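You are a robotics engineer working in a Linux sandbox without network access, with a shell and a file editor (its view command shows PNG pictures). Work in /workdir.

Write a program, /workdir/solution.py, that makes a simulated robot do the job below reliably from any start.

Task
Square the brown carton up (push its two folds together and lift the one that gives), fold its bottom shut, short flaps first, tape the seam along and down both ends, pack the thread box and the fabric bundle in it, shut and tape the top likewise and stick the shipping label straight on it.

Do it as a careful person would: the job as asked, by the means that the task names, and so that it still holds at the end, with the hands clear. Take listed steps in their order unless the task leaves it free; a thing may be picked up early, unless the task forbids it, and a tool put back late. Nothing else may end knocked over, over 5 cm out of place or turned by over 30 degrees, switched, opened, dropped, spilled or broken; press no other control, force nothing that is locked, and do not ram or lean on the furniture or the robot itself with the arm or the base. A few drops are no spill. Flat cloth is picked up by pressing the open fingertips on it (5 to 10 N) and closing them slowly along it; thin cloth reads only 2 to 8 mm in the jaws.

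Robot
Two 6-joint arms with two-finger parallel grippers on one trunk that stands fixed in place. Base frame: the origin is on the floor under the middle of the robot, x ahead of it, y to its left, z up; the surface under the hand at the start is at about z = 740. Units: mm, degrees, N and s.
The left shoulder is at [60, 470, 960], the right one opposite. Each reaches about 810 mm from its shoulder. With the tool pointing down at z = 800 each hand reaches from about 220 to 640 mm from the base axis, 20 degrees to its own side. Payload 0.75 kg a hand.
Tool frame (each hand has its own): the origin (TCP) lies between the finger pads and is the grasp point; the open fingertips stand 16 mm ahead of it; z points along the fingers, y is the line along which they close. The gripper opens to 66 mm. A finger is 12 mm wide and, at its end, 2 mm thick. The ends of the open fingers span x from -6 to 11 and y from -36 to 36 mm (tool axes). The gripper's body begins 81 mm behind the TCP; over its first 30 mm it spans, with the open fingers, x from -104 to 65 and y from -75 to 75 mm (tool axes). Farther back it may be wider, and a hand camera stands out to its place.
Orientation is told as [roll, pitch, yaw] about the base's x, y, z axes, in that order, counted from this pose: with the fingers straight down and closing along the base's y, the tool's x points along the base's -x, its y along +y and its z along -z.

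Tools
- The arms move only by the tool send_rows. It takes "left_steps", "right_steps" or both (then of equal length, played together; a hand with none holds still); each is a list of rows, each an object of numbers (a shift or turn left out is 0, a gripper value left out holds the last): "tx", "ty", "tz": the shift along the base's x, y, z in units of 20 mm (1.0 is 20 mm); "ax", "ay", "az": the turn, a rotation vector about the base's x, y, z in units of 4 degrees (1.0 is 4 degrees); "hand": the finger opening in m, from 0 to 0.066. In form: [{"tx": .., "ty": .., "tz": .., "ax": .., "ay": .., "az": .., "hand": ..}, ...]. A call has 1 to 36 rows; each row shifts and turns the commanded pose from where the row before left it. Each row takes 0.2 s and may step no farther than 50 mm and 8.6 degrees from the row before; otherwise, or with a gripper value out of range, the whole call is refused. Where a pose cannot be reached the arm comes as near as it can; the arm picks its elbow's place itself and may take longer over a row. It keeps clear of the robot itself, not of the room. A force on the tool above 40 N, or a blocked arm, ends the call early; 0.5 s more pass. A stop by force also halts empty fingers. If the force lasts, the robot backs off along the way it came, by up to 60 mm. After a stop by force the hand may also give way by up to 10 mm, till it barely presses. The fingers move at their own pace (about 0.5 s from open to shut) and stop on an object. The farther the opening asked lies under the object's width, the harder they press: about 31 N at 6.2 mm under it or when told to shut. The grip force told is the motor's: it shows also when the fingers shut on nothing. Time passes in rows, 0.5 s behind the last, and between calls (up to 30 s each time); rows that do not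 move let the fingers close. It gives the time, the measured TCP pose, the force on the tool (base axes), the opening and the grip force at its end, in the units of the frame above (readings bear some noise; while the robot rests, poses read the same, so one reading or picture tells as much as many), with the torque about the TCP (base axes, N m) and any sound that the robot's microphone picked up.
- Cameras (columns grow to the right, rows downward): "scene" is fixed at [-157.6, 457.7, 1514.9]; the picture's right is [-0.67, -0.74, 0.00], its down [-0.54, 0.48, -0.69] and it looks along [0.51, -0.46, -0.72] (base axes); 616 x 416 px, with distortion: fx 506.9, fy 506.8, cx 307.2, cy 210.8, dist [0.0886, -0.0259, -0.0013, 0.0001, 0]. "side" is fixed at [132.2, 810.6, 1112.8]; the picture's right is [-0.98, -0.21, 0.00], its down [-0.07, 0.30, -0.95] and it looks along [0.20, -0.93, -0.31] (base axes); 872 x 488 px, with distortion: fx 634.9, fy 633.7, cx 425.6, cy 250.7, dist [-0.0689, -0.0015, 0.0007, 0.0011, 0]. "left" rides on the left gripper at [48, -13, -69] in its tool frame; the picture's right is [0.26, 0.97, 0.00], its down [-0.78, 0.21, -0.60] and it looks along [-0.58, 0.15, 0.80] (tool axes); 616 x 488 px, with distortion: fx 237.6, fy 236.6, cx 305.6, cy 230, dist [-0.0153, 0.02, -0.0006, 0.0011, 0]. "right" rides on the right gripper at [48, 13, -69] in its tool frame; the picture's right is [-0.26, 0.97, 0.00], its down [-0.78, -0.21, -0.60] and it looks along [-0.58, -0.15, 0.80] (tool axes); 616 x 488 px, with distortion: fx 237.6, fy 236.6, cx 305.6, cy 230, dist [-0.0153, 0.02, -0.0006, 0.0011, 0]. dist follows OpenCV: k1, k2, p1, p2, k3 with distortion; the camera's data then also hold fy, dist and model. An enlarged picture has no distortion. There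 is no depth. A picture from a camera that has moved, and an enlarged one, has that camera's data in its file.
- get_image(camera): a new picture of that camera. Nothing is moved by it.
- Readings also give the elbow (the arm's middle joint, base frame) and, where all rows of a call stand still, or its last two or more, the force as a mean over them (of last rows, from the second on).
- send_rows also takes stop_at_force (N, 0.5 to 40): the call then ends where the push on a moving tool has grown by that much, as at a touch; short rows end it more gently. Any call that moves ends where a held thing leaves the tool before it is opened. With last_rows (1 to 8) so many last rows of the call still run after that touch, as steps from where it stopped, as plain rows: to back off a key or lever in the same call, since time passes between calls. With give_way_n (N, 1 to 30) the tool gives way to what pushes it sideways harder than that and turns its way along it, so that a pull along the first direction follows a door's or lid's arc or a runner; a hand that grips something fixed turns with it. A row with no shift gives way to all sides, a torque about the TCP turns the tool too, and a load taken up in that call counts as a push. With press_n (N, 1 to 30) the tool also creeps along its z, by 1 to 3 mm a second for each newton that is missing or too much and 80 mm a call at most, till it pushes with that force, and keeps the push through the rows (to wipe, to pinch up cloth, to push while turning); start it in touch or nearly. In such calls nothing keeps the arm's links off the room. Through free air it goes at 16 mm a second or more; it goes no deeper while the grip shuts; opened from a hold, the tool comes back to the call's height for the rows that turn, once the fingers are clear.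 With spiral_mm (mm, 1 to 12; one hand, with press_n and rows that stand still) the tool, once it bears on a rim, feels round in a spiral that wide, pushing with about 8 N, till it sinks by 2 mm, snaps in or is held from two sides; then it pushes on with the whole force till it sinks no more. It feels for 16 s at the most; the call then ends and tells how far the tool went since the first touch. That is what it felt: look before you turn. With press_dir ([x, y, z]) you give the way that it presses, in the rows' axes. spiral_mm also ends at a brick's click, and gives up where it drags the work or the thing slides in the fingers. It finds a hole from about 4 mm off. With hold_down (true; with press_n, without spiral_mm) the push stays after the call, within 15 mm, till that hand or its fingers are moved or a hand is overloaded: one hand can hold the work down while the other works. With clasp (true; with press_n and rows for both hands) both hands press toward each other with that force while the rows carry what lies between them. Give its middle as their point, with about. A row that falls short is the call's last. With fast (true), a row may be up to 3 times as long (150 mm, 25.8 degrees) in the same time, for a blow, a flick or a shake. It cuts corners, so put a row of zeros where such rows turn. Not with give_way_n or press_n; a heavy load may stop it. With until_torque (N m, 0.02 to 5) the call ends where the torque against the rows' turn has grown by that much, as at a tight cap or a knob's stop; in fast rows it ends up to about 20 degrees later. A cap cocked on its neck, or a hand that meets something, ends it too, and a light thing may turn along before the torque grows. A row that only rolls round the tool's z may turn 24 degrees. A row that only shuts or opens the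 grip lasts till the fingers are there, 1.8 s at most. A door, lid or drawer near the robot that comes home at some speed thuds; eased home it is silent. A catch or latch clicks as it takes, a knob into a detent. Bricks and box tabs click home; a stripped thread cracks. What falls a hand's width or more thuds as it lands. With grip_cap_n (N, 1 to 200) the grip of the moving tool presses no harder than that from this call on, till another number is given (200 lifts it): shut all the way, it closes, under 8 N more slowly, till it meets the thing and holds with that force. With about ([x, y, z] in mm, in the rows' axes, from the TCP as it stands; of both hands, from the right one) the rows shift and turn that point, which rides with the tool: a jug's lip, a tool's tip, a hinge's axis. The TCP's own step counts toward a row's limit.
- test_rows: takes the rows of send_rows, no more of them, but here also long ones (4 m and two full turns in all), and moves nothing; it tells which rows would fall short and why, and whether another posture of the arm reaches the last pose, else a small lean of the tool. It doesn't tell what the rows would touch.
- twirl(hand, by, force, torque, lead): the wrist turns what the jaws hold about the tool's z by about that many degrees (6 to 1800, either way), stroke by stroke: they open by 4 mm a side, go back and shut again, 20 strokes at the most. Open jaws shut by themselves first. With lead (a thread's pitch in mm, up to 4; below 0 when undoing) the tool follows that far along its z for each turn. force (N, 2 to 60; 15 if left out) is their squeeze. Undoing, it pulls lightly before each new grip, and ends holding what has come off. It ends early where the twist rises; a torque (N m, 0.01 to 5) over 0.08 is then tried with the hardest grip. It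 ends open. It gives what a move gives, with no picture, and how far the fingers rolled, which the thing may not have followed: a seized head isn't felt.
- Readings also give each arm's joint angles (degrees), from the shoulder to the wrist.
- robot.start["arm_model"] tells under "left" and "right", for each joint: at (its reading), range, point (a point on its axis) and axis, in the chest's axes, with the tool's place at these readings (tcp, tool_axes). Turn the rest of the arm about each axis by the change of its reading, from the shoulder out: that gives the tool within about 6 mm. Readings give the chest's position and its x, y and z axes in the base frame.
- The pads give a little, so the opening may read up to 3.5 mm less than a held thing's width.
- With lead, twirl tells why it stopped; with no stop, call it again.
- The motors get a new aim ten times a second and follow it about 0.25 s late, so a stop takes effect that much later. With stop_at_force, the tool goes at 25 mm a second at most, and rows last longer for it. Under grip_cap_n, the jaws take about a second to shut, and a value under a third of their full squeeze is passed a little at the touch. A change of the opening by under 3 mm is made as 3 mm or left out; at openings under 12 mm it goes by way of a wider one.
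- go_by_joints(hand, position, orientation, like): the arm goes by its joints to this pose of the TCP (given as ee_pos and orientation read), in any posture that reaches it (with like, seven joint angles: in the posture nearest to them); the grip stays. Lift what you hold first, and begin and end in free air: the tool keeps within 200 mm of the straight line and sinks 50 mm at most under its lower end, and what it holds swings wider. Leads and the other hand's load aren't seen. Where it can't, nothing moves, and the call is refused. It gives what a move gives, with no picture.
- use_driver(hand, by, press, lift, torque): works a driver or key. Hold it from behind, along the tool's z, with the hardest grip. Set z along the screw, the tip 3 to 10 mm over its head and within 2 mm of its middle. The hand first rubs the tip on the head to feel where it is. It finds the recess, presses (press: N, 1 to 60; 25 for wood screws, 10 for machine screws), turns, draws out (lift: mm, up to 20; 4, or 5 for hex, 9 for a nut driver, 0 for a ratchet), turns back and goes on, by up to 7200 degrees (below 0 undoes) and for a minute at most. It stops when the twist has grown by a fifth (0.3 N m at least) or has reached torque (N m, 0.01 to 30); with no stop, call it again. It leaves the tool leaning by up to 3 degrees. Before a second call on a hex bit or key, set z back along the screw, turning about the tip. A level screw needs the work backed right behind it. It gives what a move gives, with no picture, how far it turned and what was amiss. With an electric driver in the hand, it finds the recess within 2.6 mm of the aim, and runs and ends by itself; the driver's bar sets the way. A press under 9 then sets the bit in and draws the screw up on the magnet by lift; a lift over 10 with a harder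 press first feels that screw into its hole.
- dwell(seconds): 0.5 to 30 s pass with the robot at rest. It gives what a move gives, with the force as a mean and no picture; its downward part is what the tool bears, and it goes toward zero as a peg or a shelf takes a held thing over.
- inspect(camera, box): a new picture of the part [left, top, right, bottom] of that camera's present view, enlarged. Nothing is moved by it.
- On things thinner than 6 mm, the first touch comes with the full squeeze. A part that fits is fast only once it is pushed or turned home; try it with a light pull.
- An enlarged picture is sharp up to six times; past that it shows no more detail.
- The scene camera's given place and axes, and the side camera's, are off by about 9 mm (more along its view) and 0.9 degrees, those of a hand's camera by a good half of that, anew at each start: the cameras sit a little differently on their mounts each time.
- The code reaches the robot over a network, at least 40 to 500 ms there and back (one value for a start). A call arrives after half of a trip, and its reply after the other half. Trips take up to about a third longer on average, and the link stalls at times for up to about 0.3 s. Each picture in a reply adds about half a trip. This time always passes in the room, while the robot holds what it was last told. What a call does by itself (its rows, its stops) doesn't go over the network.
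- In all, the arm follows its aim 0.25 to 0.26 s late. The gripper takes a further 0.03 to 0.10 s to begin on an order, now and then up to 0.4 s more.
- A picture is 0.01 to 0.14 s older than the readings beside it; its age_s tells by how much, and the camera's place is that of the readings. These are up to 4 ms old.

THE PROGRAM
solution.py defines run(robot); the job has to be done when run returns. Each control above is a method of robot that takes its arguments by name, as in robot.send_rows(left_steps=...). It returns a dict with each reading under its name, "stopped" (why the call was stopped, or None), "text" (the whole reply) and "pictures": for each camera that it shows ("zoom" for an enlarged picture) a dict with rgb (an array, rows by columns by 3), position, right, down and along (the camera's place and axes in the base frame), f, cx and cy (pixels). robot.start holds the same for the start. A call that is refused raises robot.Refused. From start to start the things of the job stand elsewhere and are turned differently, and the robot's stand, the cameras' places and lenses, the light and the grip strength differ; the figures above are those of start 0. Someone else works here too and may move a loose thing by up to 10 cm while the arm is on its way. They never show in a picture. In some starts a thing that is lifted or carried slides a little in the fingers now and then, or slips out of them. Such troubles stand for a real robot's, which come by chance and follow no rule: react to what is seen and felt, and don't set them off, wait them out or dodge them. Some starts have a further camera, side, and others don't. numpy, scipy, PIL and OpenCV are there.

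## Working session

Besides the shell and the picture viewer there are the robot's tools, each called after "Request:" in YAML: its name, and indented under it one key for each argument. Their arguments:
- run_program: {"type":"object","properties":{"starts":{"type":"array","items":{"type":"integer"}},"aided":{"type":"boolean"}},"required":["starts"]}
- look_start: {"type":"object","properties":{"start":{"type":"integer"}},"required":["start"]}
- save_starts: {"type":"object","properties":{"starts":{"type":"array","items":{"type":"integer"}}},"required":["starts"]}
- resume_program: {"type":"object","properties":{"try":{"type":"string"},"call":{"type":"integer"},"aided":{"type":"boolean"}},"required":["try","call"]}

Start 0 reads:
t: 0.0
left_ee_pos: [446.8, 253.2, 989.0]
left_orientation: [0.4, 0.5, -0.1]
left_ft_force: [0.1, 0.9, 0.0]
left_ft_torque: [-0.01, -0.03, 0.02]
left_grip_width: 66.0
left_grasp_force: 0.0
left_joint angles: [29.3, 17.8, 0.0, 79.6, -0.1, 83.3, 29.2]
left_elbow: [189.0, 397.1, 1226.9]
right_ee_pos: [330.4, -127.6, 1033.9]
right_orientation: [-0.6, 0.4, 0.1]
right_ft_force: [-0.1, -0.5, 0.6]
right_ft_torque: [0.01, 0.02, -0.02]
right_grip_width: 66.0
right_grasp_force: 0.1
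right_joint angles: [51.7, 15.8, 0.0, 74.0, -0.1, 91.0, 51.6]
right_elbow: [145.9, -361.0, 1233.0]
chest position: [-0.1, -0.1, 960.0]
chest axes: [[1.0, 0.0, 0.0], [0.0, 1.0, 0.0], [0.0, 0.0, 1.0]]
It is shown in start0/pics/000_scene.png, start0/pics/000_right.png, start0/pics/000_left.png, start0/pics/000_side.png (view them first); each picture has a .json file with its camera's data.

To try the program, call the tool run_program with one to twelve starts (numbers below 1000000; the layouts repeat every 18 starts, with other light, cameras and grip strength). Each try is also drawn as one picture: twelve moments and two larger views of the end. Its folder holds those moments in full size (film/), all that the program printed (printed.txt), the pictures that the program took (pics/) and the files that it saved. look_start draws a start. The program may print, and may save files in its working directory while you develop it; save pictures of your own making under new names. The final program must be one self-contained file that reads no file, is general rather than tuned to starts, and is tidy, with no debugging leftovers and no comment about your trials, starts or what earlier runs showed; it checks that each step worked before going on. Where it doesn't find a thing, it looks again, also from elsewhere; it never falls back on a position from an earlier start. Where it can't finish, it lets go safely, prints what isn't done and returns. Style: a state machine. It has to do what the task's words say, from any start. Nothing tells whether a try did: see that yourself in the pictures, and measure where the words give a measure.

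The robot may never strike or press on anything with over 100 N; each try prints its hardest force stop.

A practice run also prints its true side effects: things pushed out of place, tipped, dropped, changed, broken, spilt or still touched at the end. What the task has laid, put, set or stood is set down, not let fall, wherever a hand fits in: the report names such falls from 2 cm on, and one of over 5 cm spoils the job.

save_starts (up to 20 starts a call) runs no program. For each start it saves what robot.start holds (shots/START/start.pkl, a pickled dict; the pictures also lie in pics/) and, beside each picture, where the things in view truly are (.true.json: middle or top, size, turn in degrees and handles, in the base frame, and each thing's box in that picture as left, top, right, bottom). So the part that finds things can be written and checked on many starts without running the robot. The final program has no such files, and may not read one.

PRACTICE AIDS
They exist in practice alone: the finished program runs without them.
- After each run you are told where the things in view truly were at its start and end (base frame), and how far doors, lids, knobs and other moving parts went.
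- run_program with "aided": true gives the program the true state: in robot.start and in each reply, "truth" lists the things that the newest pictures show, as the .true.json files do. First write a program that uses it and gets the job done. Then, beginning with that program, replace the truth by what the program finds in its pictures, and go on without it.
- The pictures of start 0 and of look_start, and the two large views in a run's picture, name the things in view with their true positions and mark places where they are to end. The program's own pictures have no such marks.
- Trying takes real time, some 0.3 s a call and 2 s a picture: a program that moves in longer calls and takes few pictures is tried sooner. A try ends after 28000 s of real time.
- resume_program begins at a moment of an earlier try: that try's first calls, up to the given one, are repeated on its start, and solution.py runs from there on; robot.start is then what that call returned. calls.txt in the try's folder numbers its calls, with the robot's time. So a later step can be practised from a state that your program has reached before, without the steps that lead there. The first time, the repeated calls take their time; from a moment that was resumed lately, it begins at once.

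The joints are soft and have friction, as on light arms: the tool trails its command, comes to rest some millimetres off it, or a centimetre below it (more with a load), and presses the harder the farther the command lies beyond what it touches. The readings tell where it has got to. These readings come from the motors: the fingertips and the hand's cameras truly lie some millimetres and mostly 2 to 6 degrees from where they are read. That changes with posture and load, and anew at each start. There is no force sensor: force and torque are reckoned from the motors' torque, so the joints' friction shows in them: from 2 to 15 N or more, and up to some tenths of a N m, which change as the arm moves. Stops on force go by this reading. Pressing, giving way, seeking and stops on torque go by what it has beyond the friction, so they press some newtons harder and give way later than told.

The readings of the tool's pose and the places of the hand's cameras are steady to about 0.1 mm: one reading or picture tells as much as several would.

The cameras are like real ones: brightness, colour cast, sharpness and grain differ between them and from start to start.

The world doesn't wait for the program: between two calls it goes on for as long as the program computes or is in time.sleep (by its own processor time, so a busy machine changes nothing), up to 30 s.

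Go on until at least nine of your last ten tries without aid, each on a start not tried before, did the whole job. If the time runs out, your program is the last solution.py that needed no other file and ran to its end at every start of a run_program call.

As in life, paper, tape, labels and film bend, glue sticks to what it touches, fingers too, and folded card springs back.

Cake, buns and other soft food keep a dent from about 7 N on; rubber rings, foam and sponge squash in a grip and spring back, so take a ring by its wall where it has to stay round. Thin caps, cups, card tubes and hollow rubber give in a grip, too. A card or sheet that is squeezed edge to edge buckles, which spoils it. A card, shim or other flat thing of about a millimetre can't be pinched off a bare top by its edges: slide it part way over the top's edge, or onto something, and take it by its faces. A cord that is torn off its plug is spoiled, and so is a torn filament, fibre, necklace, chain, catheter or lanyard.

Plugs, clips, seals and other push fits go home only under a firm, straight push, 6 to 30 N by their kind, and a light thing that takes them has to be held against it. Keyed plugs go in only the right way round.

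```bash
cd /workdir; ls -laR . | head -50; cat start0/pics/*.json | head -150; nproc; free -g
```

```text
.:
total 16
drwxr-xr-x  4 agent agent 4096 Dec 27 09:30 .
drwxr-xr-x 22 root  root  4096 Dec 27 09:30 ..
drwxr-xr-x  2 agent agent 4096 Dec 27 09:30 pics
drwxr-xr-x  3 agent agent 4096 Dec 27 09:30 start0

./pics:
total 8
drwxr-xr-x 2 agent agent 4096 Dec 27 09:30 .
drwxr-xr-x 4 agent agent 4096 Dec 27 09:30 ..

./start0:
total 12
drwxr-xr-x 3 agent agent 4096 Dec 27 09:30 .
drwxr-xr-x 4 agent agent 4096 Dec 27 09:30 ..
drwxr-xr-x 2 agent agent 4096 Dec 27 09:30 pics

./start0/pics:
total 1868
drwxr-xr-x 2 agent agent   4096 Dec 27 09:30 .
drwxr-xr-x 3 agent agent   4096 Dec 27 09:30 ..
-rw-r--r-- 1 agent agent    272 Jan  1  1970 000_left.json
-rw-r--r-- 1 agent agent 425955 Jan  1  1970 000_left.png
-rw-r--r-- 1 agent agent    276 Jan  1  1970 000_right.json
-rw-r--r-- 1 agent agent 457563 Jan  1  1970 000_right.png
-rw-r--r-- 1 agent agent    276 Jan  1  1970 000_scene.json
-rw-r--r-- 1 agent agent 428234 Jan  1  1970 000_scene.png
-rw-r--r-- 1 agent agent    275 Jan  1  1970 000_side.json
-rw-r--r-- 1 agent agent 572549 Jan  1  1970 000_side.png
{"position": [400.6, 240.0, 1058.1], "right": [-0.2543, 0.9671, 0.0098], "down": [0.782, 0.1997, 0.5904], "along": [0.5689, 0.1578, -0.8071], "f": 237.6, "cx": 305.6, "cy": 230.0, "fy": 236.6, "dist": [-0.0153, 0.02, -0.0006, 0.0011, 0], "model": "radial", "age_s": 0.051}{"position": [283.2, -114.9, 1102.5], "right": [0.2547, 0.9669, -0.0127], "down": [0.7808, -0.1979, 0.5926], "along": [0.5705, -0.1609, -0.8054], "f": 237.6, "cx": 305.6, "cy": 230.0, "fy": 236.6, "dist": [-0.0153, 0.02, -0.0006, 0.0011, 0], "model": "radial", "age_s": 0.036}{"position": [-157.6, 457.7, 1514.9], "right": [-0.6708, -0.7416, 0.0], "down":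 [-0.5356, 0.4845, -0.6917], "along": [0.5129, -0.464, -0.7222], "f": 506.9, "cx": 307.2, "cy": 210.8, "fy": 506.8, "dist": [0.0886, -0.0259, -0.0013, 0.0001, 0], "model": "radial", "age_s": 0.033}{"position": [132.2, 810.6, 1112.8], "right": [-0.9778, -0.2093, 0.0], "down": [-0.0651, 0.304, -0.9504], "along": [0.1989, -0.9294, -0.3109], "f": 634.9, "cx": 425.6, "cy": 250.7, "fy": 633.7, "dist": [-0.0689, -0.0015, 0.0007, 0.0011, 0], "model": "radial", "age_s": 0.036}2
               total        used        free      shared  buff/cache   available
Mem:               3           0           3           0           0           3
Swap:              0           0           0
```

View /workdir/start0/pics/000_scene.png

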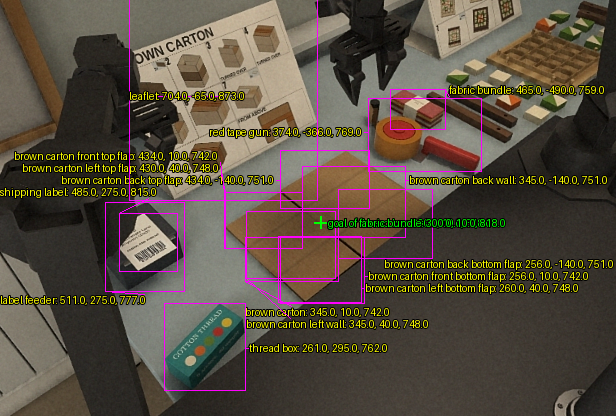

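View /workdir/start0/pics/000_side.png

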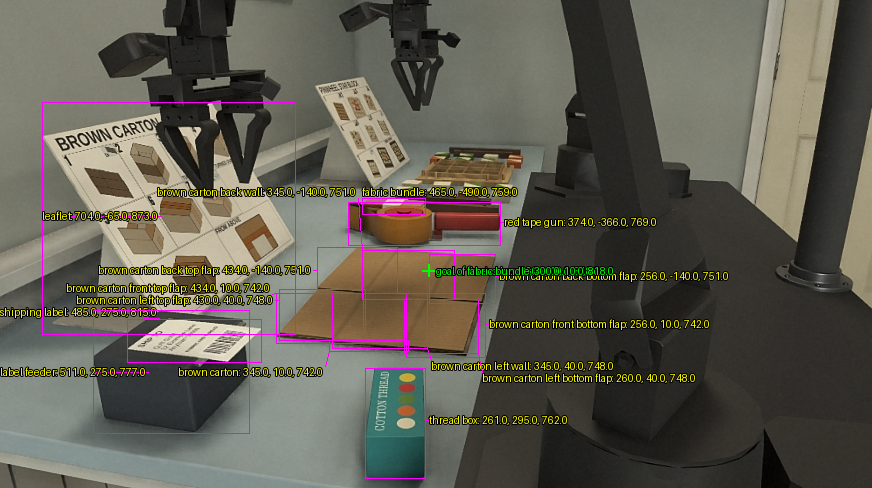

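View /workdir/start0/pics/000_left.png

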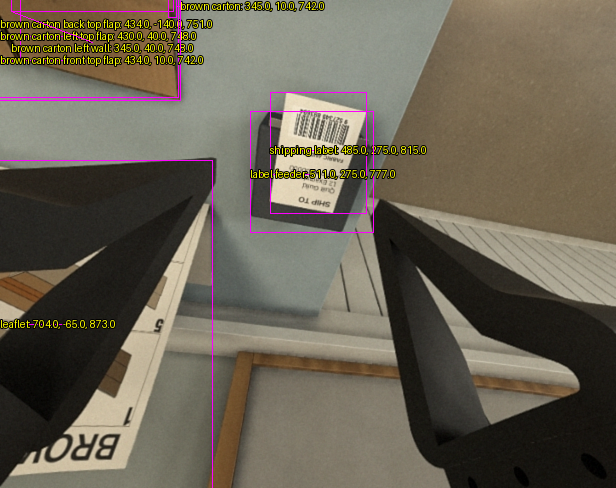

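View /workdir/start0/pics/000_right.png

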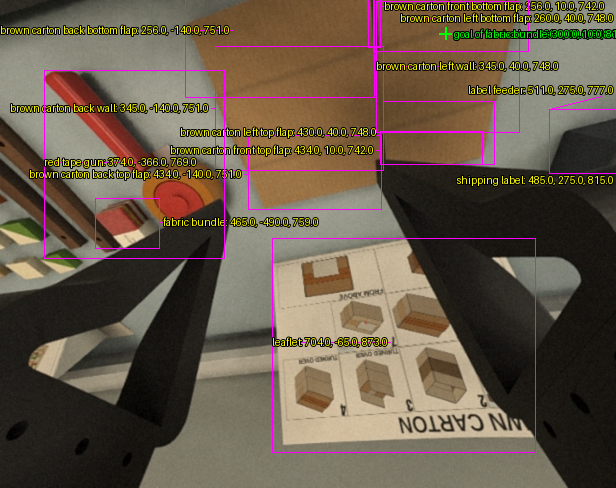

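Request:
save_starts:
  starts: [0,1,2,3,4,5,6,7,8,9,10,11,12,13,14,15,16,17]

```text
shots/0: start.pkl, pics/000_scene.true.json, pics/000_right.true.json, pics/000_left.true.json, pics/000_side.true.json
shots/1: start.pkl, pics/000_scene.true.json, pics/000_right.true.json, pics/000_left.true.json, pics/000_side.true.json
shots/2: start.pkl, pics/000_scene.true.json, pics/000_right.true.json, pics/000_left.true.json, pics/000_side.true.json
shots/3: start.pkl, pics/000_scene.true.json, pics/000_right.true.json, pics/000_left.true.json, pics/000_side.true.json
shots/4: start.pkl, pics/000_scene.true.json, pics/000_right.true.json, pics/000_left.true.json, pics/000_side.true.json
shots/5: start.pkl, pics/000_scene.true.json, pics/000_right.true.json, pics/000_left.true.json, pics/000_side.true.json
shots/6: start.pkl, pics/000_scene.true.json, pics/000_right.true.json, pics/000_left.true.json, pics/000_side.true.json
shots/7: start.pkl, pics/000_scene.true.json, pics/000_right.true.json, pics/000_left.true.json, pics/000_side.true.json
shots/8: start.pkl, pics/000_scene.true.json, pics/000_right.true.json, pics/000_left.true.json, pics/000_side.true.json
shots/9: start.pkl, pics/000_scene.true.json, pics/000_right.true.json, pics/000_left.true.json, pics/000_side.true.json
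shots/10: start.pkl, pics/000_scene.true.json, pics/000_right.true.json, pics/000_left.true.json, pics/000_side.true.json
shots/11: start.pkl, pics/000_scene.true.json, pics/000_right.true.json, pics/000_left.true.json, pics/000_side.true.json
shots/12: start.pkl, pics/000_scene.true.json, pics/000_right.true.json, pics/000_left.true.json, pics/000_side.true.json
shots/13: start.pkl, pics/000_scene.true.json, pics/000_right.true.json, pics/000_left.true.json, pics/000_side.true.json
shots/14: start.pkl, pics/000_scene.true.json, pics/000_right.true.json, pics/000_left.true.json, pics/000_side.true.json
shots/15: start.pkl, pics/000_scene.true.json, pics/000_right.true.json, pics/000_left.true.json, pics/000_side.true.json
shots/16: start.pkl, pics/000_scene.true.json, pics/000_right.true.json, pics/000_left.true.json, pics/000_side.true.json
shots/17: start.pkl, pics/000_scene.true.json, pics/000_right.true.json, pics/000_left.true.json, pics/000_side.true.json
```

```bash
cd /workdir; cat shots/0/pics/000_scene.true.json; echo; python3 -c "
import pickle,numpy as np
s=pickle.load(open('shots/0/start.pkl','rb'))
for k,v in s.items():
    if k=='pictures':
        for c,p in v.items(): print(c,{a:(b.shape if a=='rgb' else b) for a,b in p.items()})
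    else: print(k,':',v)
"; python3 -V; pip list 2>/dev/null
```

```text
{"time_s": 0.0, "things": [{"name": "brown carton", "centre": [345.0, 10.0, 742.0], "size": [210.0, 101.0, 4.0], "yaw": -90.0, "tilt": 0, "foot_top_z": [740.0, 743.0], "box": [245, 237, 338, 281]}, {"name": "thread box", "centre": [261.0, 295.0, 762.0], "size": [125.0, 52.0, 44.0], "yaw": -78.0, "tilt": 0, "foot_top_z": [740.0, 784.0], "box": [164, 303, 245, 390]}, {"name": "brown carton inside", "top": [300.0, 10.0, 818.0], "size": [198.0, 138.0], "yaw": -90.0}, {"name": "fabric bundle", "centre": [465.0, -490.0, 759.0], "size": [130.0, 54.0, 38.0], "yaw": 2.0, "tilt": 0, "foot_top_z": [740.0, 778.0], "box": [390, 89, 445, 129]}, {"name": "shipping label", "centre": [485.0, 275.0, 815.0], "size": [76.0, 114.0, 0.0], "yaw": -90.0, "tilt": 0, "foot_top_z": [814.0, 816.0], "box": [119, 213, 177, 271]}, {"name": "label feeder", "centre": [511.0, 275.0, 777.0], "size": [120.0, 118.0, 75.0], "yaw": -90.0, "tilt": 0, "foot_top_z": [740.0, 815.0], "box": [105, 202, 184, 291]}, {"name": "brown carton back wall", "centre": [345.0, -140.0, 751.0], "moves": "turns", "axis": [-1.0, 0.0, 0.0], "pivot": [345.0, -245.0, 749.0], "now": 178.0, "shut_open": [90.0, 0.0], "box": [302, 166, 405, 237]}, {"name": "brown carton back bottom flap", "centre": [256.0, -140.0, 751.0], "handles": [[226.0, -174.0, 751.0]], "moves": "turns", "axis": [0.0, -1.0, 0.0], "pivot": [294.0, -140.0, 751.0], "now": 0.0, "shut_open": [90.0, 0.0], "box": [338, 189, 432, 258]}, {"name": "brown carton back top flap", "centre": [434.0, -140.0, 751.0], "handles": [[464.0, -140.0, 751.0]], "moves": "turns", "axis": [0.0, 1.0, 0.0], "pivot": [396.0, -140.0, 751.0], "now": 0.0, "shut_open": [90.0, 0.0], "box": [280, 150, 369, 208]}, {"name": "brown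 carton left top flap", "centre": [430.0, 40.0, 748.0], "handles": [[460.0, 40.0, 748.0]], "moves": "turns", "axis": [0.0, 1.0, -0.03], "pivot": [392.0, 40.0, 748.0], "now": 0.0, "shut_open": [90.0, 0.0], "box": [225, 192, 302, 248]}, {"name": "brown carton front bottom flap", "centre": [256.0, 10.0, 742.0], "handles": [[226.0, 44.0, 742.0]], "moves": "turns", "axis": [0.0, 1.0, 0.0], "pivot": [294.0, 10.0, 742.0], "now": 0.0, "shut_open": [90.0, 0.0], "box": [280, 237, 364, 303]}, {"name": "brown carton left wall", "centre": [345.0, 40.0, 748.0], "moves": "turns", "axis": [-1.0, 0.0, 0.0], "pivot": [345.0, -35.0, 749.0], "now": 2.0, "shut_open": [90.0, 0.0], "box": [246, 211, 335, 278]}, {"name": "brown carton front top flap", "centre": [434.0, 10.0, 742.0], "handles": [[464.0, 10.0, 742.0]], "moves": "turns", "axis": [0.0, -1.0, 0.0], "pivot": [396.0, 10.0, 742.0], "now": 0.0, "shut_open": [90.0, 0.0], "box": [224, 192, 302, 248]}, {"name": "brown carton left bottom flap", "centre": [260.0, 40.0, 748.0], "handles": [[230.0, 16.0, 749.0]], "moves": "turns", "axis": [0.0, -1.0, 0.03], "pivot": [298.0, 40.0, 748.0], "now": 0.0, "shut_open": [90.0, 0.0], "box": [278, 236, 361, 302]}, {"name": "red tape gun", "centre": [374.0, -366.0, 769.0], "size": [307.0, 125.0, 58.0], "yaw": 10.0, "tilt": 0, "foot_top_z": [740.0, 798.0], "handles": [[285.0, -399.0, 769.0]], "box": [368, 98, 481, 171]}, {"name": "leaflet", "centre": [704.0, -65.0, 873.0], "size": [420.0, 193.0, 265.0], "yaw": -90.0, "tilt": 0, "foot_top_z": [740.0, 1005.0], "box": [129, -2, 317, 200]}]}
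stopped : None
text : t: 0.0
left_ee_pos: [446.8, 253.2, 989.0]
left_orientation: [0.4, 0.5, -0.1]
left_ft_force: [0.1, 0.9, 0.0]
left_ft_torque: [-0.01, -0.03, 0.02]
left_grip_width: 66.0
left_grasp_force: 0.0
left_joint angles: [29.3, 17.8, 0.0, 79.6, -0.1, 83.3, 29.2]
left_elbow: [189.0, 397.1, 1226.9]
right_ee_pos: [330.4, -127.6, 1033.9]
right_orientation: [-0.6, 0.4, 0.1]
right_ft_force: [-0.1, -0.5, 0.6]
right_ft_torque: [0.01, 0.02, -0.02]
right_grip_width: 66.0
right_grasp_force: 0.1
right_joint angles: [51.7, 15.8, 0.0, 74.0, -0.1, 91.0, 51.6]
right_elbow: [145.9, -361.0, 1233.0]
chest position: [-0.1, -0.1, 960.0]
chest axes: [[1.0, 0.0, 0.0], [0.0, 1.0, 0.0], [0.0, 0.0, 1.0]]
t : 0.0
left_ee_pos : [446.8, 253.2, 989.0]
left_orientation : [0.4, 0.5, -0.1]
left_ft_force : [0.1, 0.9, 0.0]
left_ft_torque : [-0.01, -0.03, 0.02]
left_grip_width : 66.0
left_grasp_force : 0.0
left_joint angles : [29.3, 17.8, 0.0, 79.6, -0.1, 83.3, 29.2]
left_elbow : [189.0, 397.1, 1226.9]
right_ee_pos : [330.4, -127.6, 1033.9]
right_orientation : [-0.6, 0.4, 0.1]
right_ft_force : [-0.1, -0.5, 0.6]
right_ft_torque : [0.01, 0.02, -0.02]
right_grip_width : 66.0
right_grasp_force : 0.1
right_joint angles : [51.7, 15.8, 0.0, 74.0, -0.1, 91.0, 51.6]
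right_elbow : [145.9, -361.0, 1233.0]
chest position : [-0.1, -0.1, 960.0]
chest axes : [[1.0, 0.0, 0.0], [0.0, 1.0, 0.0], [0.0, 0.0, 1.0]]
scene {'position': array([-157.6,  457.7, 1514.9]), 'right': array([-0.6708, -0.7416,  0.    ]), 'down': array([-0.5356,  0.4845, -0.6917]), 'along': array([ 0.5129, -0.464 , -0.7222]), 'f': 506.9, 'cx': 307.2, 'cy': 210.8, 'fy': 506.8, 'dist': array([ 0.0886, -0.0259, -0.0013,  0.0001,  0.    ]), 'model': 'radial', 'age_s': 0.033, 'rgb': (416, 616, 3)}
right {'position': array([ 283.2, -114.9, 1102.5]), 'right': array([ 0.2547,  0.9669, -0.0127]), 'down': array([ 0.7808, -0.1979,  0.5926]), 'along': array([ 0.5705, -0.1609, -0.8054]), 'f': 237.6, 'cx': 305.6, 'cy': 230.0, 'fy': 236.6, 'dist': array([-0.0153,  0.02  , -0.0006,  0.0011,  0.    ]), 'model': 'radial', 'age_s': 0.036, 'rgb': (488, 616, 3)}
left {'position': array([ 400.6,  240. , 1058.1]), 'right': array([-0.2543,  0.9671,  0.0098]), 'down': array([0.782 , 0.1997, 0.5904]), 'along': array([ 0.5689,  0.1578, -0.8071]), 'f': 237.6, 'cx': 305.6, 'cy': 230.0, 'fy': 236.6, 'dist': array([-0.0153,  0.02  , -0.0006,  0.0011,  0.    ]), 'model': 'radial', 'age_s': 0.051, 'rgb': (488, 616, 3)}
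side {'position': array([ 132.2,  810.6, 1112.8]), 'right': array([-0.9778, -0.2093,  0.    ]), 'down': array([-0.0651,  0.304 , -0.9504]), 'along': array([ 0.1989, -0.9294, -0.3109]), 'f': 634.9, 'cx': 425.6, 'cy': 250.7, 'fy': 633.7, 'dist': array([-0.0689, -0.0015,  0.0007,  0.0011,  0.    ]), 'model': 'radial', 'age_s': 0.036, 'rgb': (488, 872, 3)}
arm_model : {'left': {'at': [29.31, 17.78, 0.0, 79.64, -0.09, 83.26, 29.2], 'range': [[-175.0, 175.0], [-104.0, 70.0], [0.0, 0.0], [2.0, 178.0], [-175.0, 175.0], [-105.0, 126.0], [-175.0, 175.0]], 'point': [[60.0, 470.0, -48.0], [60.0, 470.0, 0.0], [60.0, 470.0, 0.0], [189.3, 397.4, 267.5], [362.3, 300.3, 241.6], [448.7, 251.7, 228.7], [447.7, 252.5, 124.0]], 'axis': [[0.0, 0.0, -1.0], [0.4896, 0.8719, 0.0], [0.0, 0.0, 0.0], [0.4896, 0.8719, 0.0], [-0.8646, 0.4855, 0.1292], [0.4898, 0.8718, 0.0015], [0.0096, -0.0072, 0.9999]], 'slides': [False, False, False, False, False, False, False], 'tcp': [446.9, 253.2, 29.0], 'tool_axes': [[-1.0, 0.0014, 0.0088], [0.0014, 1.0, 0.0072], [-0.0088, 0.0072, -0.9999]]}, 'right': {'at': [51.72, 15.78, 0.0, 74.01, -0.05, 90.99, 51.61], 'range': [[-175.0, 175.0], [-104.0, 70.0], [0.0, 0.0], [2.0, 178.0], [-175.0, 175.0], [-105.0, 126.0], [-175.0, 175.0]], 'point': [[60.0, -470.0, -48.0], [60.0, -470.0, 0.0], [60.0, -470.0, 0.0], [146.0, -361.0, 272.5], [270.0, -204.0, 273.2], [331.9, -125.5, 273.6], [331.1, -126.7, 168.9]], 'axis': [[0.0, 0.0, 1.0], [-0.785, 0.6195, 0.0], [0.0, 0.0, 0.0], [-0.785, 0.6195, 0.0], [0.6195, 0.785, 0.0037], [-0.785, 0.6195, -0.0009], [-0.0077, -0.0112, -0.9999]], 'slides': [False, False, False, False, False, False, False], 'tcp': [330.4, -127.7, 73.9], 'tool_axes': [[-1.0, -0.0011, 0.007], [-0.0011, 0.9999, -0.0112], [-0.0069, -0.0112, -0.9999]]}}
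Python 3.13.15
```

```bash
cd /workdir; cat > tl.py <<'E'
import json,glob,sys
for s in range(18):
    th={}
    for f in glob.glob(f'shots/{s}/pics/*.true.json'):
        for t in json.load(open(f))['things']: th[t['name']]=t
    print('start',s, 'n',len(th))
    for n in ['brown carton','brown carton inside','brown carton back wall','brown carton left wall','brown carton right wall','thread box','fabric bundle','shipping label','label feeder','red tape gun','leaflet']:
        if n in th:
            t=th[n]; print('   ',n,t.get('centre',t.get('top')),t.get('size'),t.get('yaw'),t.get('handles',''),t.get('pivot',''),t.get('now',''))
    print('    others',[n for n in th if 'carton' not in n and n not in ['thread box','fabric bundle','shipping label','label feeder','red tape gun','leaflet']])
E
python3 tl.py | cut -c1-150 | head -130; python3 -c "import scipy,cv2,numpy;print(scipy.__version__,cv2.__version__,numpy.__version__)"; python3 -c "import mujoco"; python3 -c "import matplotlib"
```

```text
start 0 n 16
    brown carton [345.0, 10.0, 742.0] [210.0, 101.0, 4.0] -90.0   
    brown carton inside [300.0, 10.0, 818.0] [198.0, 138.0] -90.0   
    brown carton back wall [345.0, -140.0, 751.0] None None  [345.0, -245.0, 749.0] 178.0
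    brown carton left wall [345.0, 40.0, 748.0] None None  [345.0, -35.0, 749.0] 2.0
    thread box [261.0, 295.0, 762.0] [125.0, 52.0, 44.0] -78.0   
    fabric bundle [465.0, -490.0, 759.0] [130.0, 54.0, 38.0] 2.0   
    shipping label [485.0, 275.0, 815.0] [76.0, 114.0, 0.0] -90.0   
    label feeder [511.0, 275.0, 777.0] [120.0, 118.0, 75.0] -90.0   
    red tape gun [374.0, -366.0, 769.0] [307.0, 125.0, 58.0] 10.0 [[285.0, -399.0, 769.0]]  
    leaflet [704.0, -65.0, 873.0] [420.0, 193.0, 265.0] -90.0   
    others []
start 1 n 12
    brown carton [485.0, -9.0, 742.0] [210.0, 101.0, 4.0] -106.0   
    brown carton inside [442.0, 4.0, 818.0] [198.0, 138.0] -106.0   
    brown carton back wall [443.0, -153.0, 751.0] None None  [413.0, -253.0, 749.0] 178.0
    brown carton left wall [494.0, 20.0, 748.0] None None  [472.0, -52.0, 749.0] 2.0
    thread box [454.0, 324.0, 762.0] [125.0, 52.0, 44.0] 162.0   
    fabric bundle [552.0, -442.0, 759.0] [130.0, 54.0, 38.0] -10.0   
    shipping label [647.0, 343.0, 815.0] [76.0, 114.0, 0.0] -94.0   
    others []
start 2 n 16
    brown carton [448.0, 53.0, 742.0] [210.0, 101.0, 4.0] -91.0   
    brown carton inside [404.0, 53.0, 818.0] [198.0, 138.0] -91.0   
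    brown carton back wall [447.0, -97.0, 751.0] None None  [446.0, -202.0, 749.0] 178.0
    brown carton left wall [449.0, 83.0, 748.0] None None  [448.0, 8.0, 749.0] 2.0
    brown carton right wall [447.0, -127.0, 744.0] None None  [447.0, -52.0, 743.0] 2.0
    thread box [337.0, 265.0, 762.0] [125.0, 52.0, 44.0] -45.0   
    fabric bundle [489.0, -447.0, 759.0] [130.0, 54.0, 38.0] 2.0   
    shipping label [485.0, 263.0, 815.0] [76.0, 114.0, 0.0] -56.0   
    label feeder [507.0, 278.0, 777.0] [120.0, 118.0, 75.0] -56.0   
    others []
start 3 n 16
    brown carton [362.0, -12.0, 742.0] [210.0, 101.0, 4.0] -86.0   
    brown carton inside [318.0, -15.0, 818.0] [198.0, 138.0] -86.0   
    brown carton back wall [372.0, -162.0, 751.0] None None  [378.0, -266.0, 749.0] 178.0
    brown carton left wall [360.0, 18.0, 748.0] None None  [365.0, -57.0, 749.0] 2.0
    thread box [416.0, 289.0, 762.0] [125.0, 52.0, 44.0] -97.0   
    fabric bundle [650.0, -484.0, 759.0] [130.0, 54.0, 38.0] 5.0   
    shipping label [605.0, 284.0, 815.0] [76.0, 114.0, 0.0] -114.0   
    red tape gun [473.0, -332.0, 769.0] [307.0, 125.0, 58.0] -14.0 [[379.0, -325.0, 769.0]]  
    others []
start 4 n 16
    brown carton [479.0, -21.0, 742.0] [210.0, 101.0, 4.0] -91.0   
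    brown carton inside [434.0, -19.0, 818.0] [198.0, 138.0] -91.0   
    brown carton back wall [475.0, -170.0, 751.0] None None  [473.0, -275.0, 749.0] 178.0
    brown carton left wall [480.0, 10.0, 748.0] None None  [478.0, -65.0, 749.0] 2.0
    thread box [401.0, 275.0, 762.0] [125.0, 52.0, 44.0] -87.0   
    fabric bundle [572.0, -504.0, 759.0] [130.0, 54.0, 38.0] 0.0   
    shipping label [614.0, 278.0, 815.0] [76.0, 114.0, 0.0] -100.0   
    label feeder [639.0, 274.0, 777.0] [120.0, 118.0, 75.0] -100.0   
    red tape gun [452.0, -366.0, 769.0] [307.0, 125.0, 58.0] 9.0 [[362.0, -398.0, 769.0]]  
    others []
start 5 n 16
    brown carton [397.0, 39.0, 742.0] [210.0, 101.0, 4.0] -74.0   
    brown carton inside [354.0, 27.0, 818.0] [198.0, 138.0] -74.0   
    brown carton back wall [437.0, -106.0, 751.0] None None  [465.0, -207.0, 749.0] 178.0
    brown carton left wall [389.0, 68.0, 748.0] None None  [409.0, -4.0, 749.0] 2.0
    brown carton right wall [445.0, -135.0, 744.0] None None  [425.0, -62.0, 743.0] 2.0
    thread box [403.0, 295.0, 762.0] [125.0, 52.0, 44.0] -28.0   
    fabric bundle [568.0, -511.0, 759.0] [130.0, 54.0, 38.0] -1.0   
    shipping label [677.0, 245.0, 815.0] [76.0, 114.0, 0.0] -60.0   
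    red tape gun [453.0, -343.0, 769.0] [307.0, 125.0, 58.0] 15.0 [[367.0, -384.0, 769.0]]  
    others []
start 6 n 16
    brown carton [474.0, 30.0, 742.0] [210.0, 101.0, 4.0] -80.0   
    brown carton inside [430.0, 22.0, 818.0] [198.0, 138.0] -80.0   
    brown carton back wall [501.0, -118.0, 751.0] None None  [519.0, -221.0, 749.0] 178.0
    brown carton left wall [469.0, 59.0, 748.0] None None  [482.0, -14.0, 749.0] 2.0
    brown carton right wall [506.0, -148.0, 744.0] None None  [493.0, -74.0, 743.0] 2.0
    thread box [564.0, 232.0, 762.0] [125.0, 52.0, 44.0] -7.0   
    fabric bundle [538.0, -492.0, 759.0] [130.0, 54.0, 38.0] 11.0   
    shipping label [690.0, 297.0, 815.0] [76.0, 114.0, 0.0] -93.0   
    others []
start 7 n 15
    brown carton [472.0, 78.0, 742.0] [210.0, 101.0, 4.0] -89.0   
    brown carton inside [427.0, 77.0, 818.0] [198.0, 138.0] -89.0   
    brown carton back wall [474.0, -72.0, 751.0] None None  [476.0, -177.0, 749.0] 178.0
    brown carton left wall [471.0, 108.0, 748.0] None None  [473.0, 33.0, 749.0] 2.0
    brown carton right wall [475.0, -103.0, 744.0] None None  [474.0, -27.0, 743.0] 2.0
    thread box [398.0, 299.0, 762.0] [125.0, 52.0, 44.0] -66.0   
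    fabric bundle [520.0, -457.0, 759.0] [130.0, 54.0, 38.0] -173.0   
    shipping label [639.0, 310.0, 815.0] [76.0, 114.0, 0.0] -102.0   
    label feeder [664.0, 305.0, 777.0] [120.0, 118.0, 75.0] -102.0   
    others []
start 8 n 16
    brown carton [445.0, 10.0, 742.0] [210.0, 101.0, 4.0] -90.0   
    brown carton inside [400.0, 10.0, 818.0] [198.0, 138.0] -90.0   
    brown carton back wall [445.0, -140.0, 751.0] None None  [445.0, -245.0, 749.0] 178.0
    brown carton left wall [445.0, 40.0, 748.0] None None  [445.0, -35.0, 749.0] 2.0
    brown carton right wall [445.0, -170.0, 744.0] None None  [445.0, -95.0, 743.0] 2.0
    thread box [351.0, 240.0, 762.0] [125.0, 52.0, 44.0] 161.0   
    fabric bundle [565.0, -490.0, 759.0] [130.0, 54.0, 38.0] 2.0   
    shipping label [585.0, 275.0, 815.0] [76.0, 114.0, 0.0] -90.0   
    red tape gun [474.0, -366.0, 769.0] [307.0, 125.0, 58.0] 10.0 [[385.0, -399.0, 769.0]]  
    others []
start 9 n 16
    brown carton [390.0, 3.0, 742.0] [210.0, 101.0, 4.0] -111.0   
    brown carton inside [348.0, 19.0, 818.0] [198.0, 138.0] -111.0   
    brown carton back wall [337.0, -137.0, 751.0] None None  [300.0, -236.0, 749.0] 178.0
    brown carton left wall [401.0, 31.0, 748.0] None None  [374.0, -39.0, 749.0] 2.0
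    thread box [341.0, 289.0, 762.0] [125.0, 52.0, 44.0] -83.0   
    fabric bundle [465.0, -490.0, 759.0] [130.0, 54.0, 38.0] 2.0   
    shipping label [485.0, 275.0, 815.0] [76.0, 114.0, 0.0] -90.0   
    label feeder [511.0, 275.0, 777.0] [120.0, 118.0, 75.0] -90.0   
    red tape gun [374.0, -366.0, 769.0] [307.0, 125.0, 58.0] 10.0 [[285.0, -399.0, 769.0]]  
    others []
start 10 n 15
    brown carton [445.0, 10.0, 742.0] [210.0, 101.0, 4.0] -90.0   
    brown carton inside [400.0, 10.0, 818.0] [198.0, 138.0] -90.0   
    brown carton back wall [445.0, -140.0, 751.0] None None  [445.0, -245.0, 749.0] 178.0
    brown carton left wall [445.0, 40.0, 748.0] None None  [445.0, -35.0, 749.0] 2.0
    thread box [379.0, 229.0, 762.0] [125.0, 52.0, 44.0] 172.0   
    fabric bundle [565.0, -490.0, 759.0] [130.0, 54.0, 38.0] 2.0   
    shipping label [585.0, 275.0, 815.0] [76.0, 114.0, 0.0] -90.0   
    label feeder [611.0, 275.0, 777.0] [120.0, 118.0, 75.0] -90.0   
    red tape gun [474.0, -366.0, 769.0] [307.0, 125.0, 58.0] 10.0 [[385.0, -399.0, 769.0]]  
    others []
start 11 n 16
    brown carton inside [473.0, 73.0, 818.0] [198.0, 138.0] -173.0   
    brown carton back wall [329.0, 11.0, 751.0] None None  [225.0, -1.0, 749.0] 178.0
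    brown carton left wall [508.0, 32.0, 748.0] None None  [433.0, 24.0, 749.0] 2.0
    thread box [363.0, 278.0, 762.0] [125.0, 52.0, 44.0] -160.0   
    fabric bundle [465.0, -490.0, 759.0] [130.0, 54.0, 38.0] 2.0   
    shipping label [485.0, 275.0, 815.0] [76.0, 114.0, 0.0] -90.0   
    label feeder [511.0, 275.0, 777.0] [120.0, 118.0, 75.0] -90.0   
    red tape gun [374.0, -366.0, 769.0] [307.0, 125.0, 58.0] 10.0 [[285.0, -399.0, 769.0]]  
    others []
start 12 n 16
    brown carton [411.0, 19.0, 742.0] [210.0, 101.0, 4.0] -87.0   
1.16.1 4.12.0 2.3.5Traceback (most recent call last):
  File "<string>", line 1, in <module>
    import matplotlib
ModuleNotFoundError: No module named 'matplotlib'
```

```bash
cd /workdir; python3 -c "
import pickle,numpy as np,cv2
ims=[]
for i in range(18):
    s=pickle.load(open(f'shots/{i}/start.pkl','rb'))
    im=s['pictures']['scene']['rgb'].copy()
    im=cv2.resize(im,(616,416))
    cv2.putText(im,str(i),(5,30),0,1,(255,255,0),2)
    ims.append(im)
    p=s['pictures']['scene']
    print(i,p['position'],p['along'],p['f'],p['rgb'].shape,s['arm_model']['left']['point'][1],s['chest position'], s['left_ee_pos'],s['right_ee_pos'])
for k in range(2):
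    a=np.vstack([np.hstack(ims[k*9+r*3:k*9+r*3+3]) for r in range(3)])
    cv2.imwrite(f'/tmp/m{k}.png',a[:,:,::-1])
"
```

```text
0 [-157.6  457.7 1514.9] [ 0.5129 -0.464  -0.7222] 506.9 (416, 616, 3) [60.0, 470.0, 0.0] [-0.1, -0.1, 960.0] [446.8, 253.2, 989.0] [330.4, -127.6, 1033.9]
1 [ -67.  -913.7 2264.7] [ 0.2945  0.5294 -0.7957] 551.8 (416, 616, 3) [60.0, 470.0, 0.0] [-0.0, 0.0, 959.9] [317.2, 157.0, 1060.4] [264.0, -120.1, 1073.1]
2 [ 340.9  723.7 1371.2] [ 0.0333 -0.7637 -0.6447] 488.2 (416, 616, 3) [60.0, 470.0, 0.0] [-0.1, 0.0, 960.2] [360.5, 212.8, 1059.0] [282.0, -66.7, 1036.0]
3 [ 187.4  726.7 1384.2] [ 0.3224 -0.7334 -0.5985] 547.9 (416, 616, 3) [60.0, 470.0, 0.0] [-0.0, 0.2, 960.1] [329.2, 131.2, 1057.7] [332.2, -123.4, 1019.5]
4 [ 181.2  891.7 1721.5] [ 0.2361 -0.6749 -0.6991] 551.8 (416, 616, 3) [60.0, 470.0, 0.0] [-0.1, -0.0, 960.0] [316.7, 158.5, 1029.9] [317.5, -157.3, 1057.1]
5 [ 131.4 -760.9 1548.3] [ 0.2941  0.663  -0.6884] 401.2 (416, 616, 3) [60.0, 470.0, 0.0] [-0.1, 0.3, 960.0] [366.0, 202.5, 1049.0] [338.5, -105.0, 1040.5]
6 [   7.5  808.4 1758. ] [ 0.4138 -0.6036 -0.6815] 551.8 (416, 616, 3) [60.0, 470.0, 0.0] [-0.1, -0.0, 960.0] [327.8, 134.0, 1036.6] [336.8, -109.7, 1045.6]
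7 [ 282.8 -620.1 1646.4] [ 0.1639  0.5656 -0.8082] 343.3 (416, 616, 3) [60.0, 470.0, 0.0] [-0.2, 0.0, 959.9] [343.2, 239.1, 994.9] [285.4, -52.0, 1062.4]
8 [ 742.2 -646.3 1590.5] [-0.2263  0.5763 -0.7853] 359.3 (416, 616, 3) [60.0, 470.0, 0.0] [0.1, -0.1, 960.0] [321.9, 149.2, 1043.0] [371.8, -190.9, 1004.0]
9 [-189.5  451.9 1408.8] [ 0.6249 -0.4794 -0.6162] 551.8 (416, 616, 3) [60.0, 470.0, 0.0] [0.0, -0.0, 960.0] [332.4, 121.9, 1052.2] [324.9, -140.1, 1015.2]
10 [ 241.2  165.3 1783. ] [ 0.217  -0.1046 -0.9706] 370.2 (416, 616, 3) [60.0, 470.0, 0.0] [-0.1, -0.2, 960.1] [334.6, 116.3, 979.7] [379.9, -174.7, 988.6]
11 [ 169.1 -798.8 1449. ] [ 0.2096  0.7298 -0.6507] 378.0 (416, 616, 3) [60.0, 470.0, 0.0] [-0.0, 0.0, 960.0] [364.3, 205.4, 1035.9] [342.7, -87.0, 997.9]
12 [-209.3  524.  1361.1] [ 0.6435 -0.5239 -0.5581] 551.8 (416, 616, 3) [60.0, 470.0, 0.0] [0.1, 0.2, 960.0] [359.4, 214.7, 1027.3] [329.3, -130.6, 1049.5]
13 [ 167.3 -754.9 1504.7] [ 0.278   0.6645 -0.6936] 365.9 (416, 616, 3) [60.0, 470.0, 0.0] [-0.2, -0.1, 960.3] [271.6, 101.9, 1074.4] [342.6, -89.6, 1027.8]
14 [-526.9 -779.  2148.2] [ 0.5616  0.4248 -0.7101] 551.8 (416, 616, 3) [60.0, 470.0, 0.0] [-0.1, -0.1, 959.9] [382.6, 169.7, 988.2] [340.2, -96.8, 994.6]
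15 [ 107.8 -691.3 1588.1] [ 0.2705  0.6454 -0.7143] 409.9 (416, 616, 3) [60.0, 470.0, 0.0] [-0.0, 0.1, 959.8] [308.4, 174.4, 1066.7] [279.4, -77.4, 1039.0]
16 [ 220.9  686.2 1385.2] [ 0.1493 -0.7393 -0.6566] 507.1 (416, 616, 3) [60.0, 470.0, 0.0] [0.0, 0.1, 959.9] [267.5, 113.0, 1079.5] [332.8, -120.8, 995.9]
17 [ 230.   671.3 1427.9] [ 0.1888 -0.7104 -0.678 ] 521.6 (416, 616, 3) [60.0, 470.0, 0.0] [-0.0, -0.0, 960.0] [315.1, 162.9, 1054.7] [277.6, -83.5, 1061.3]
```

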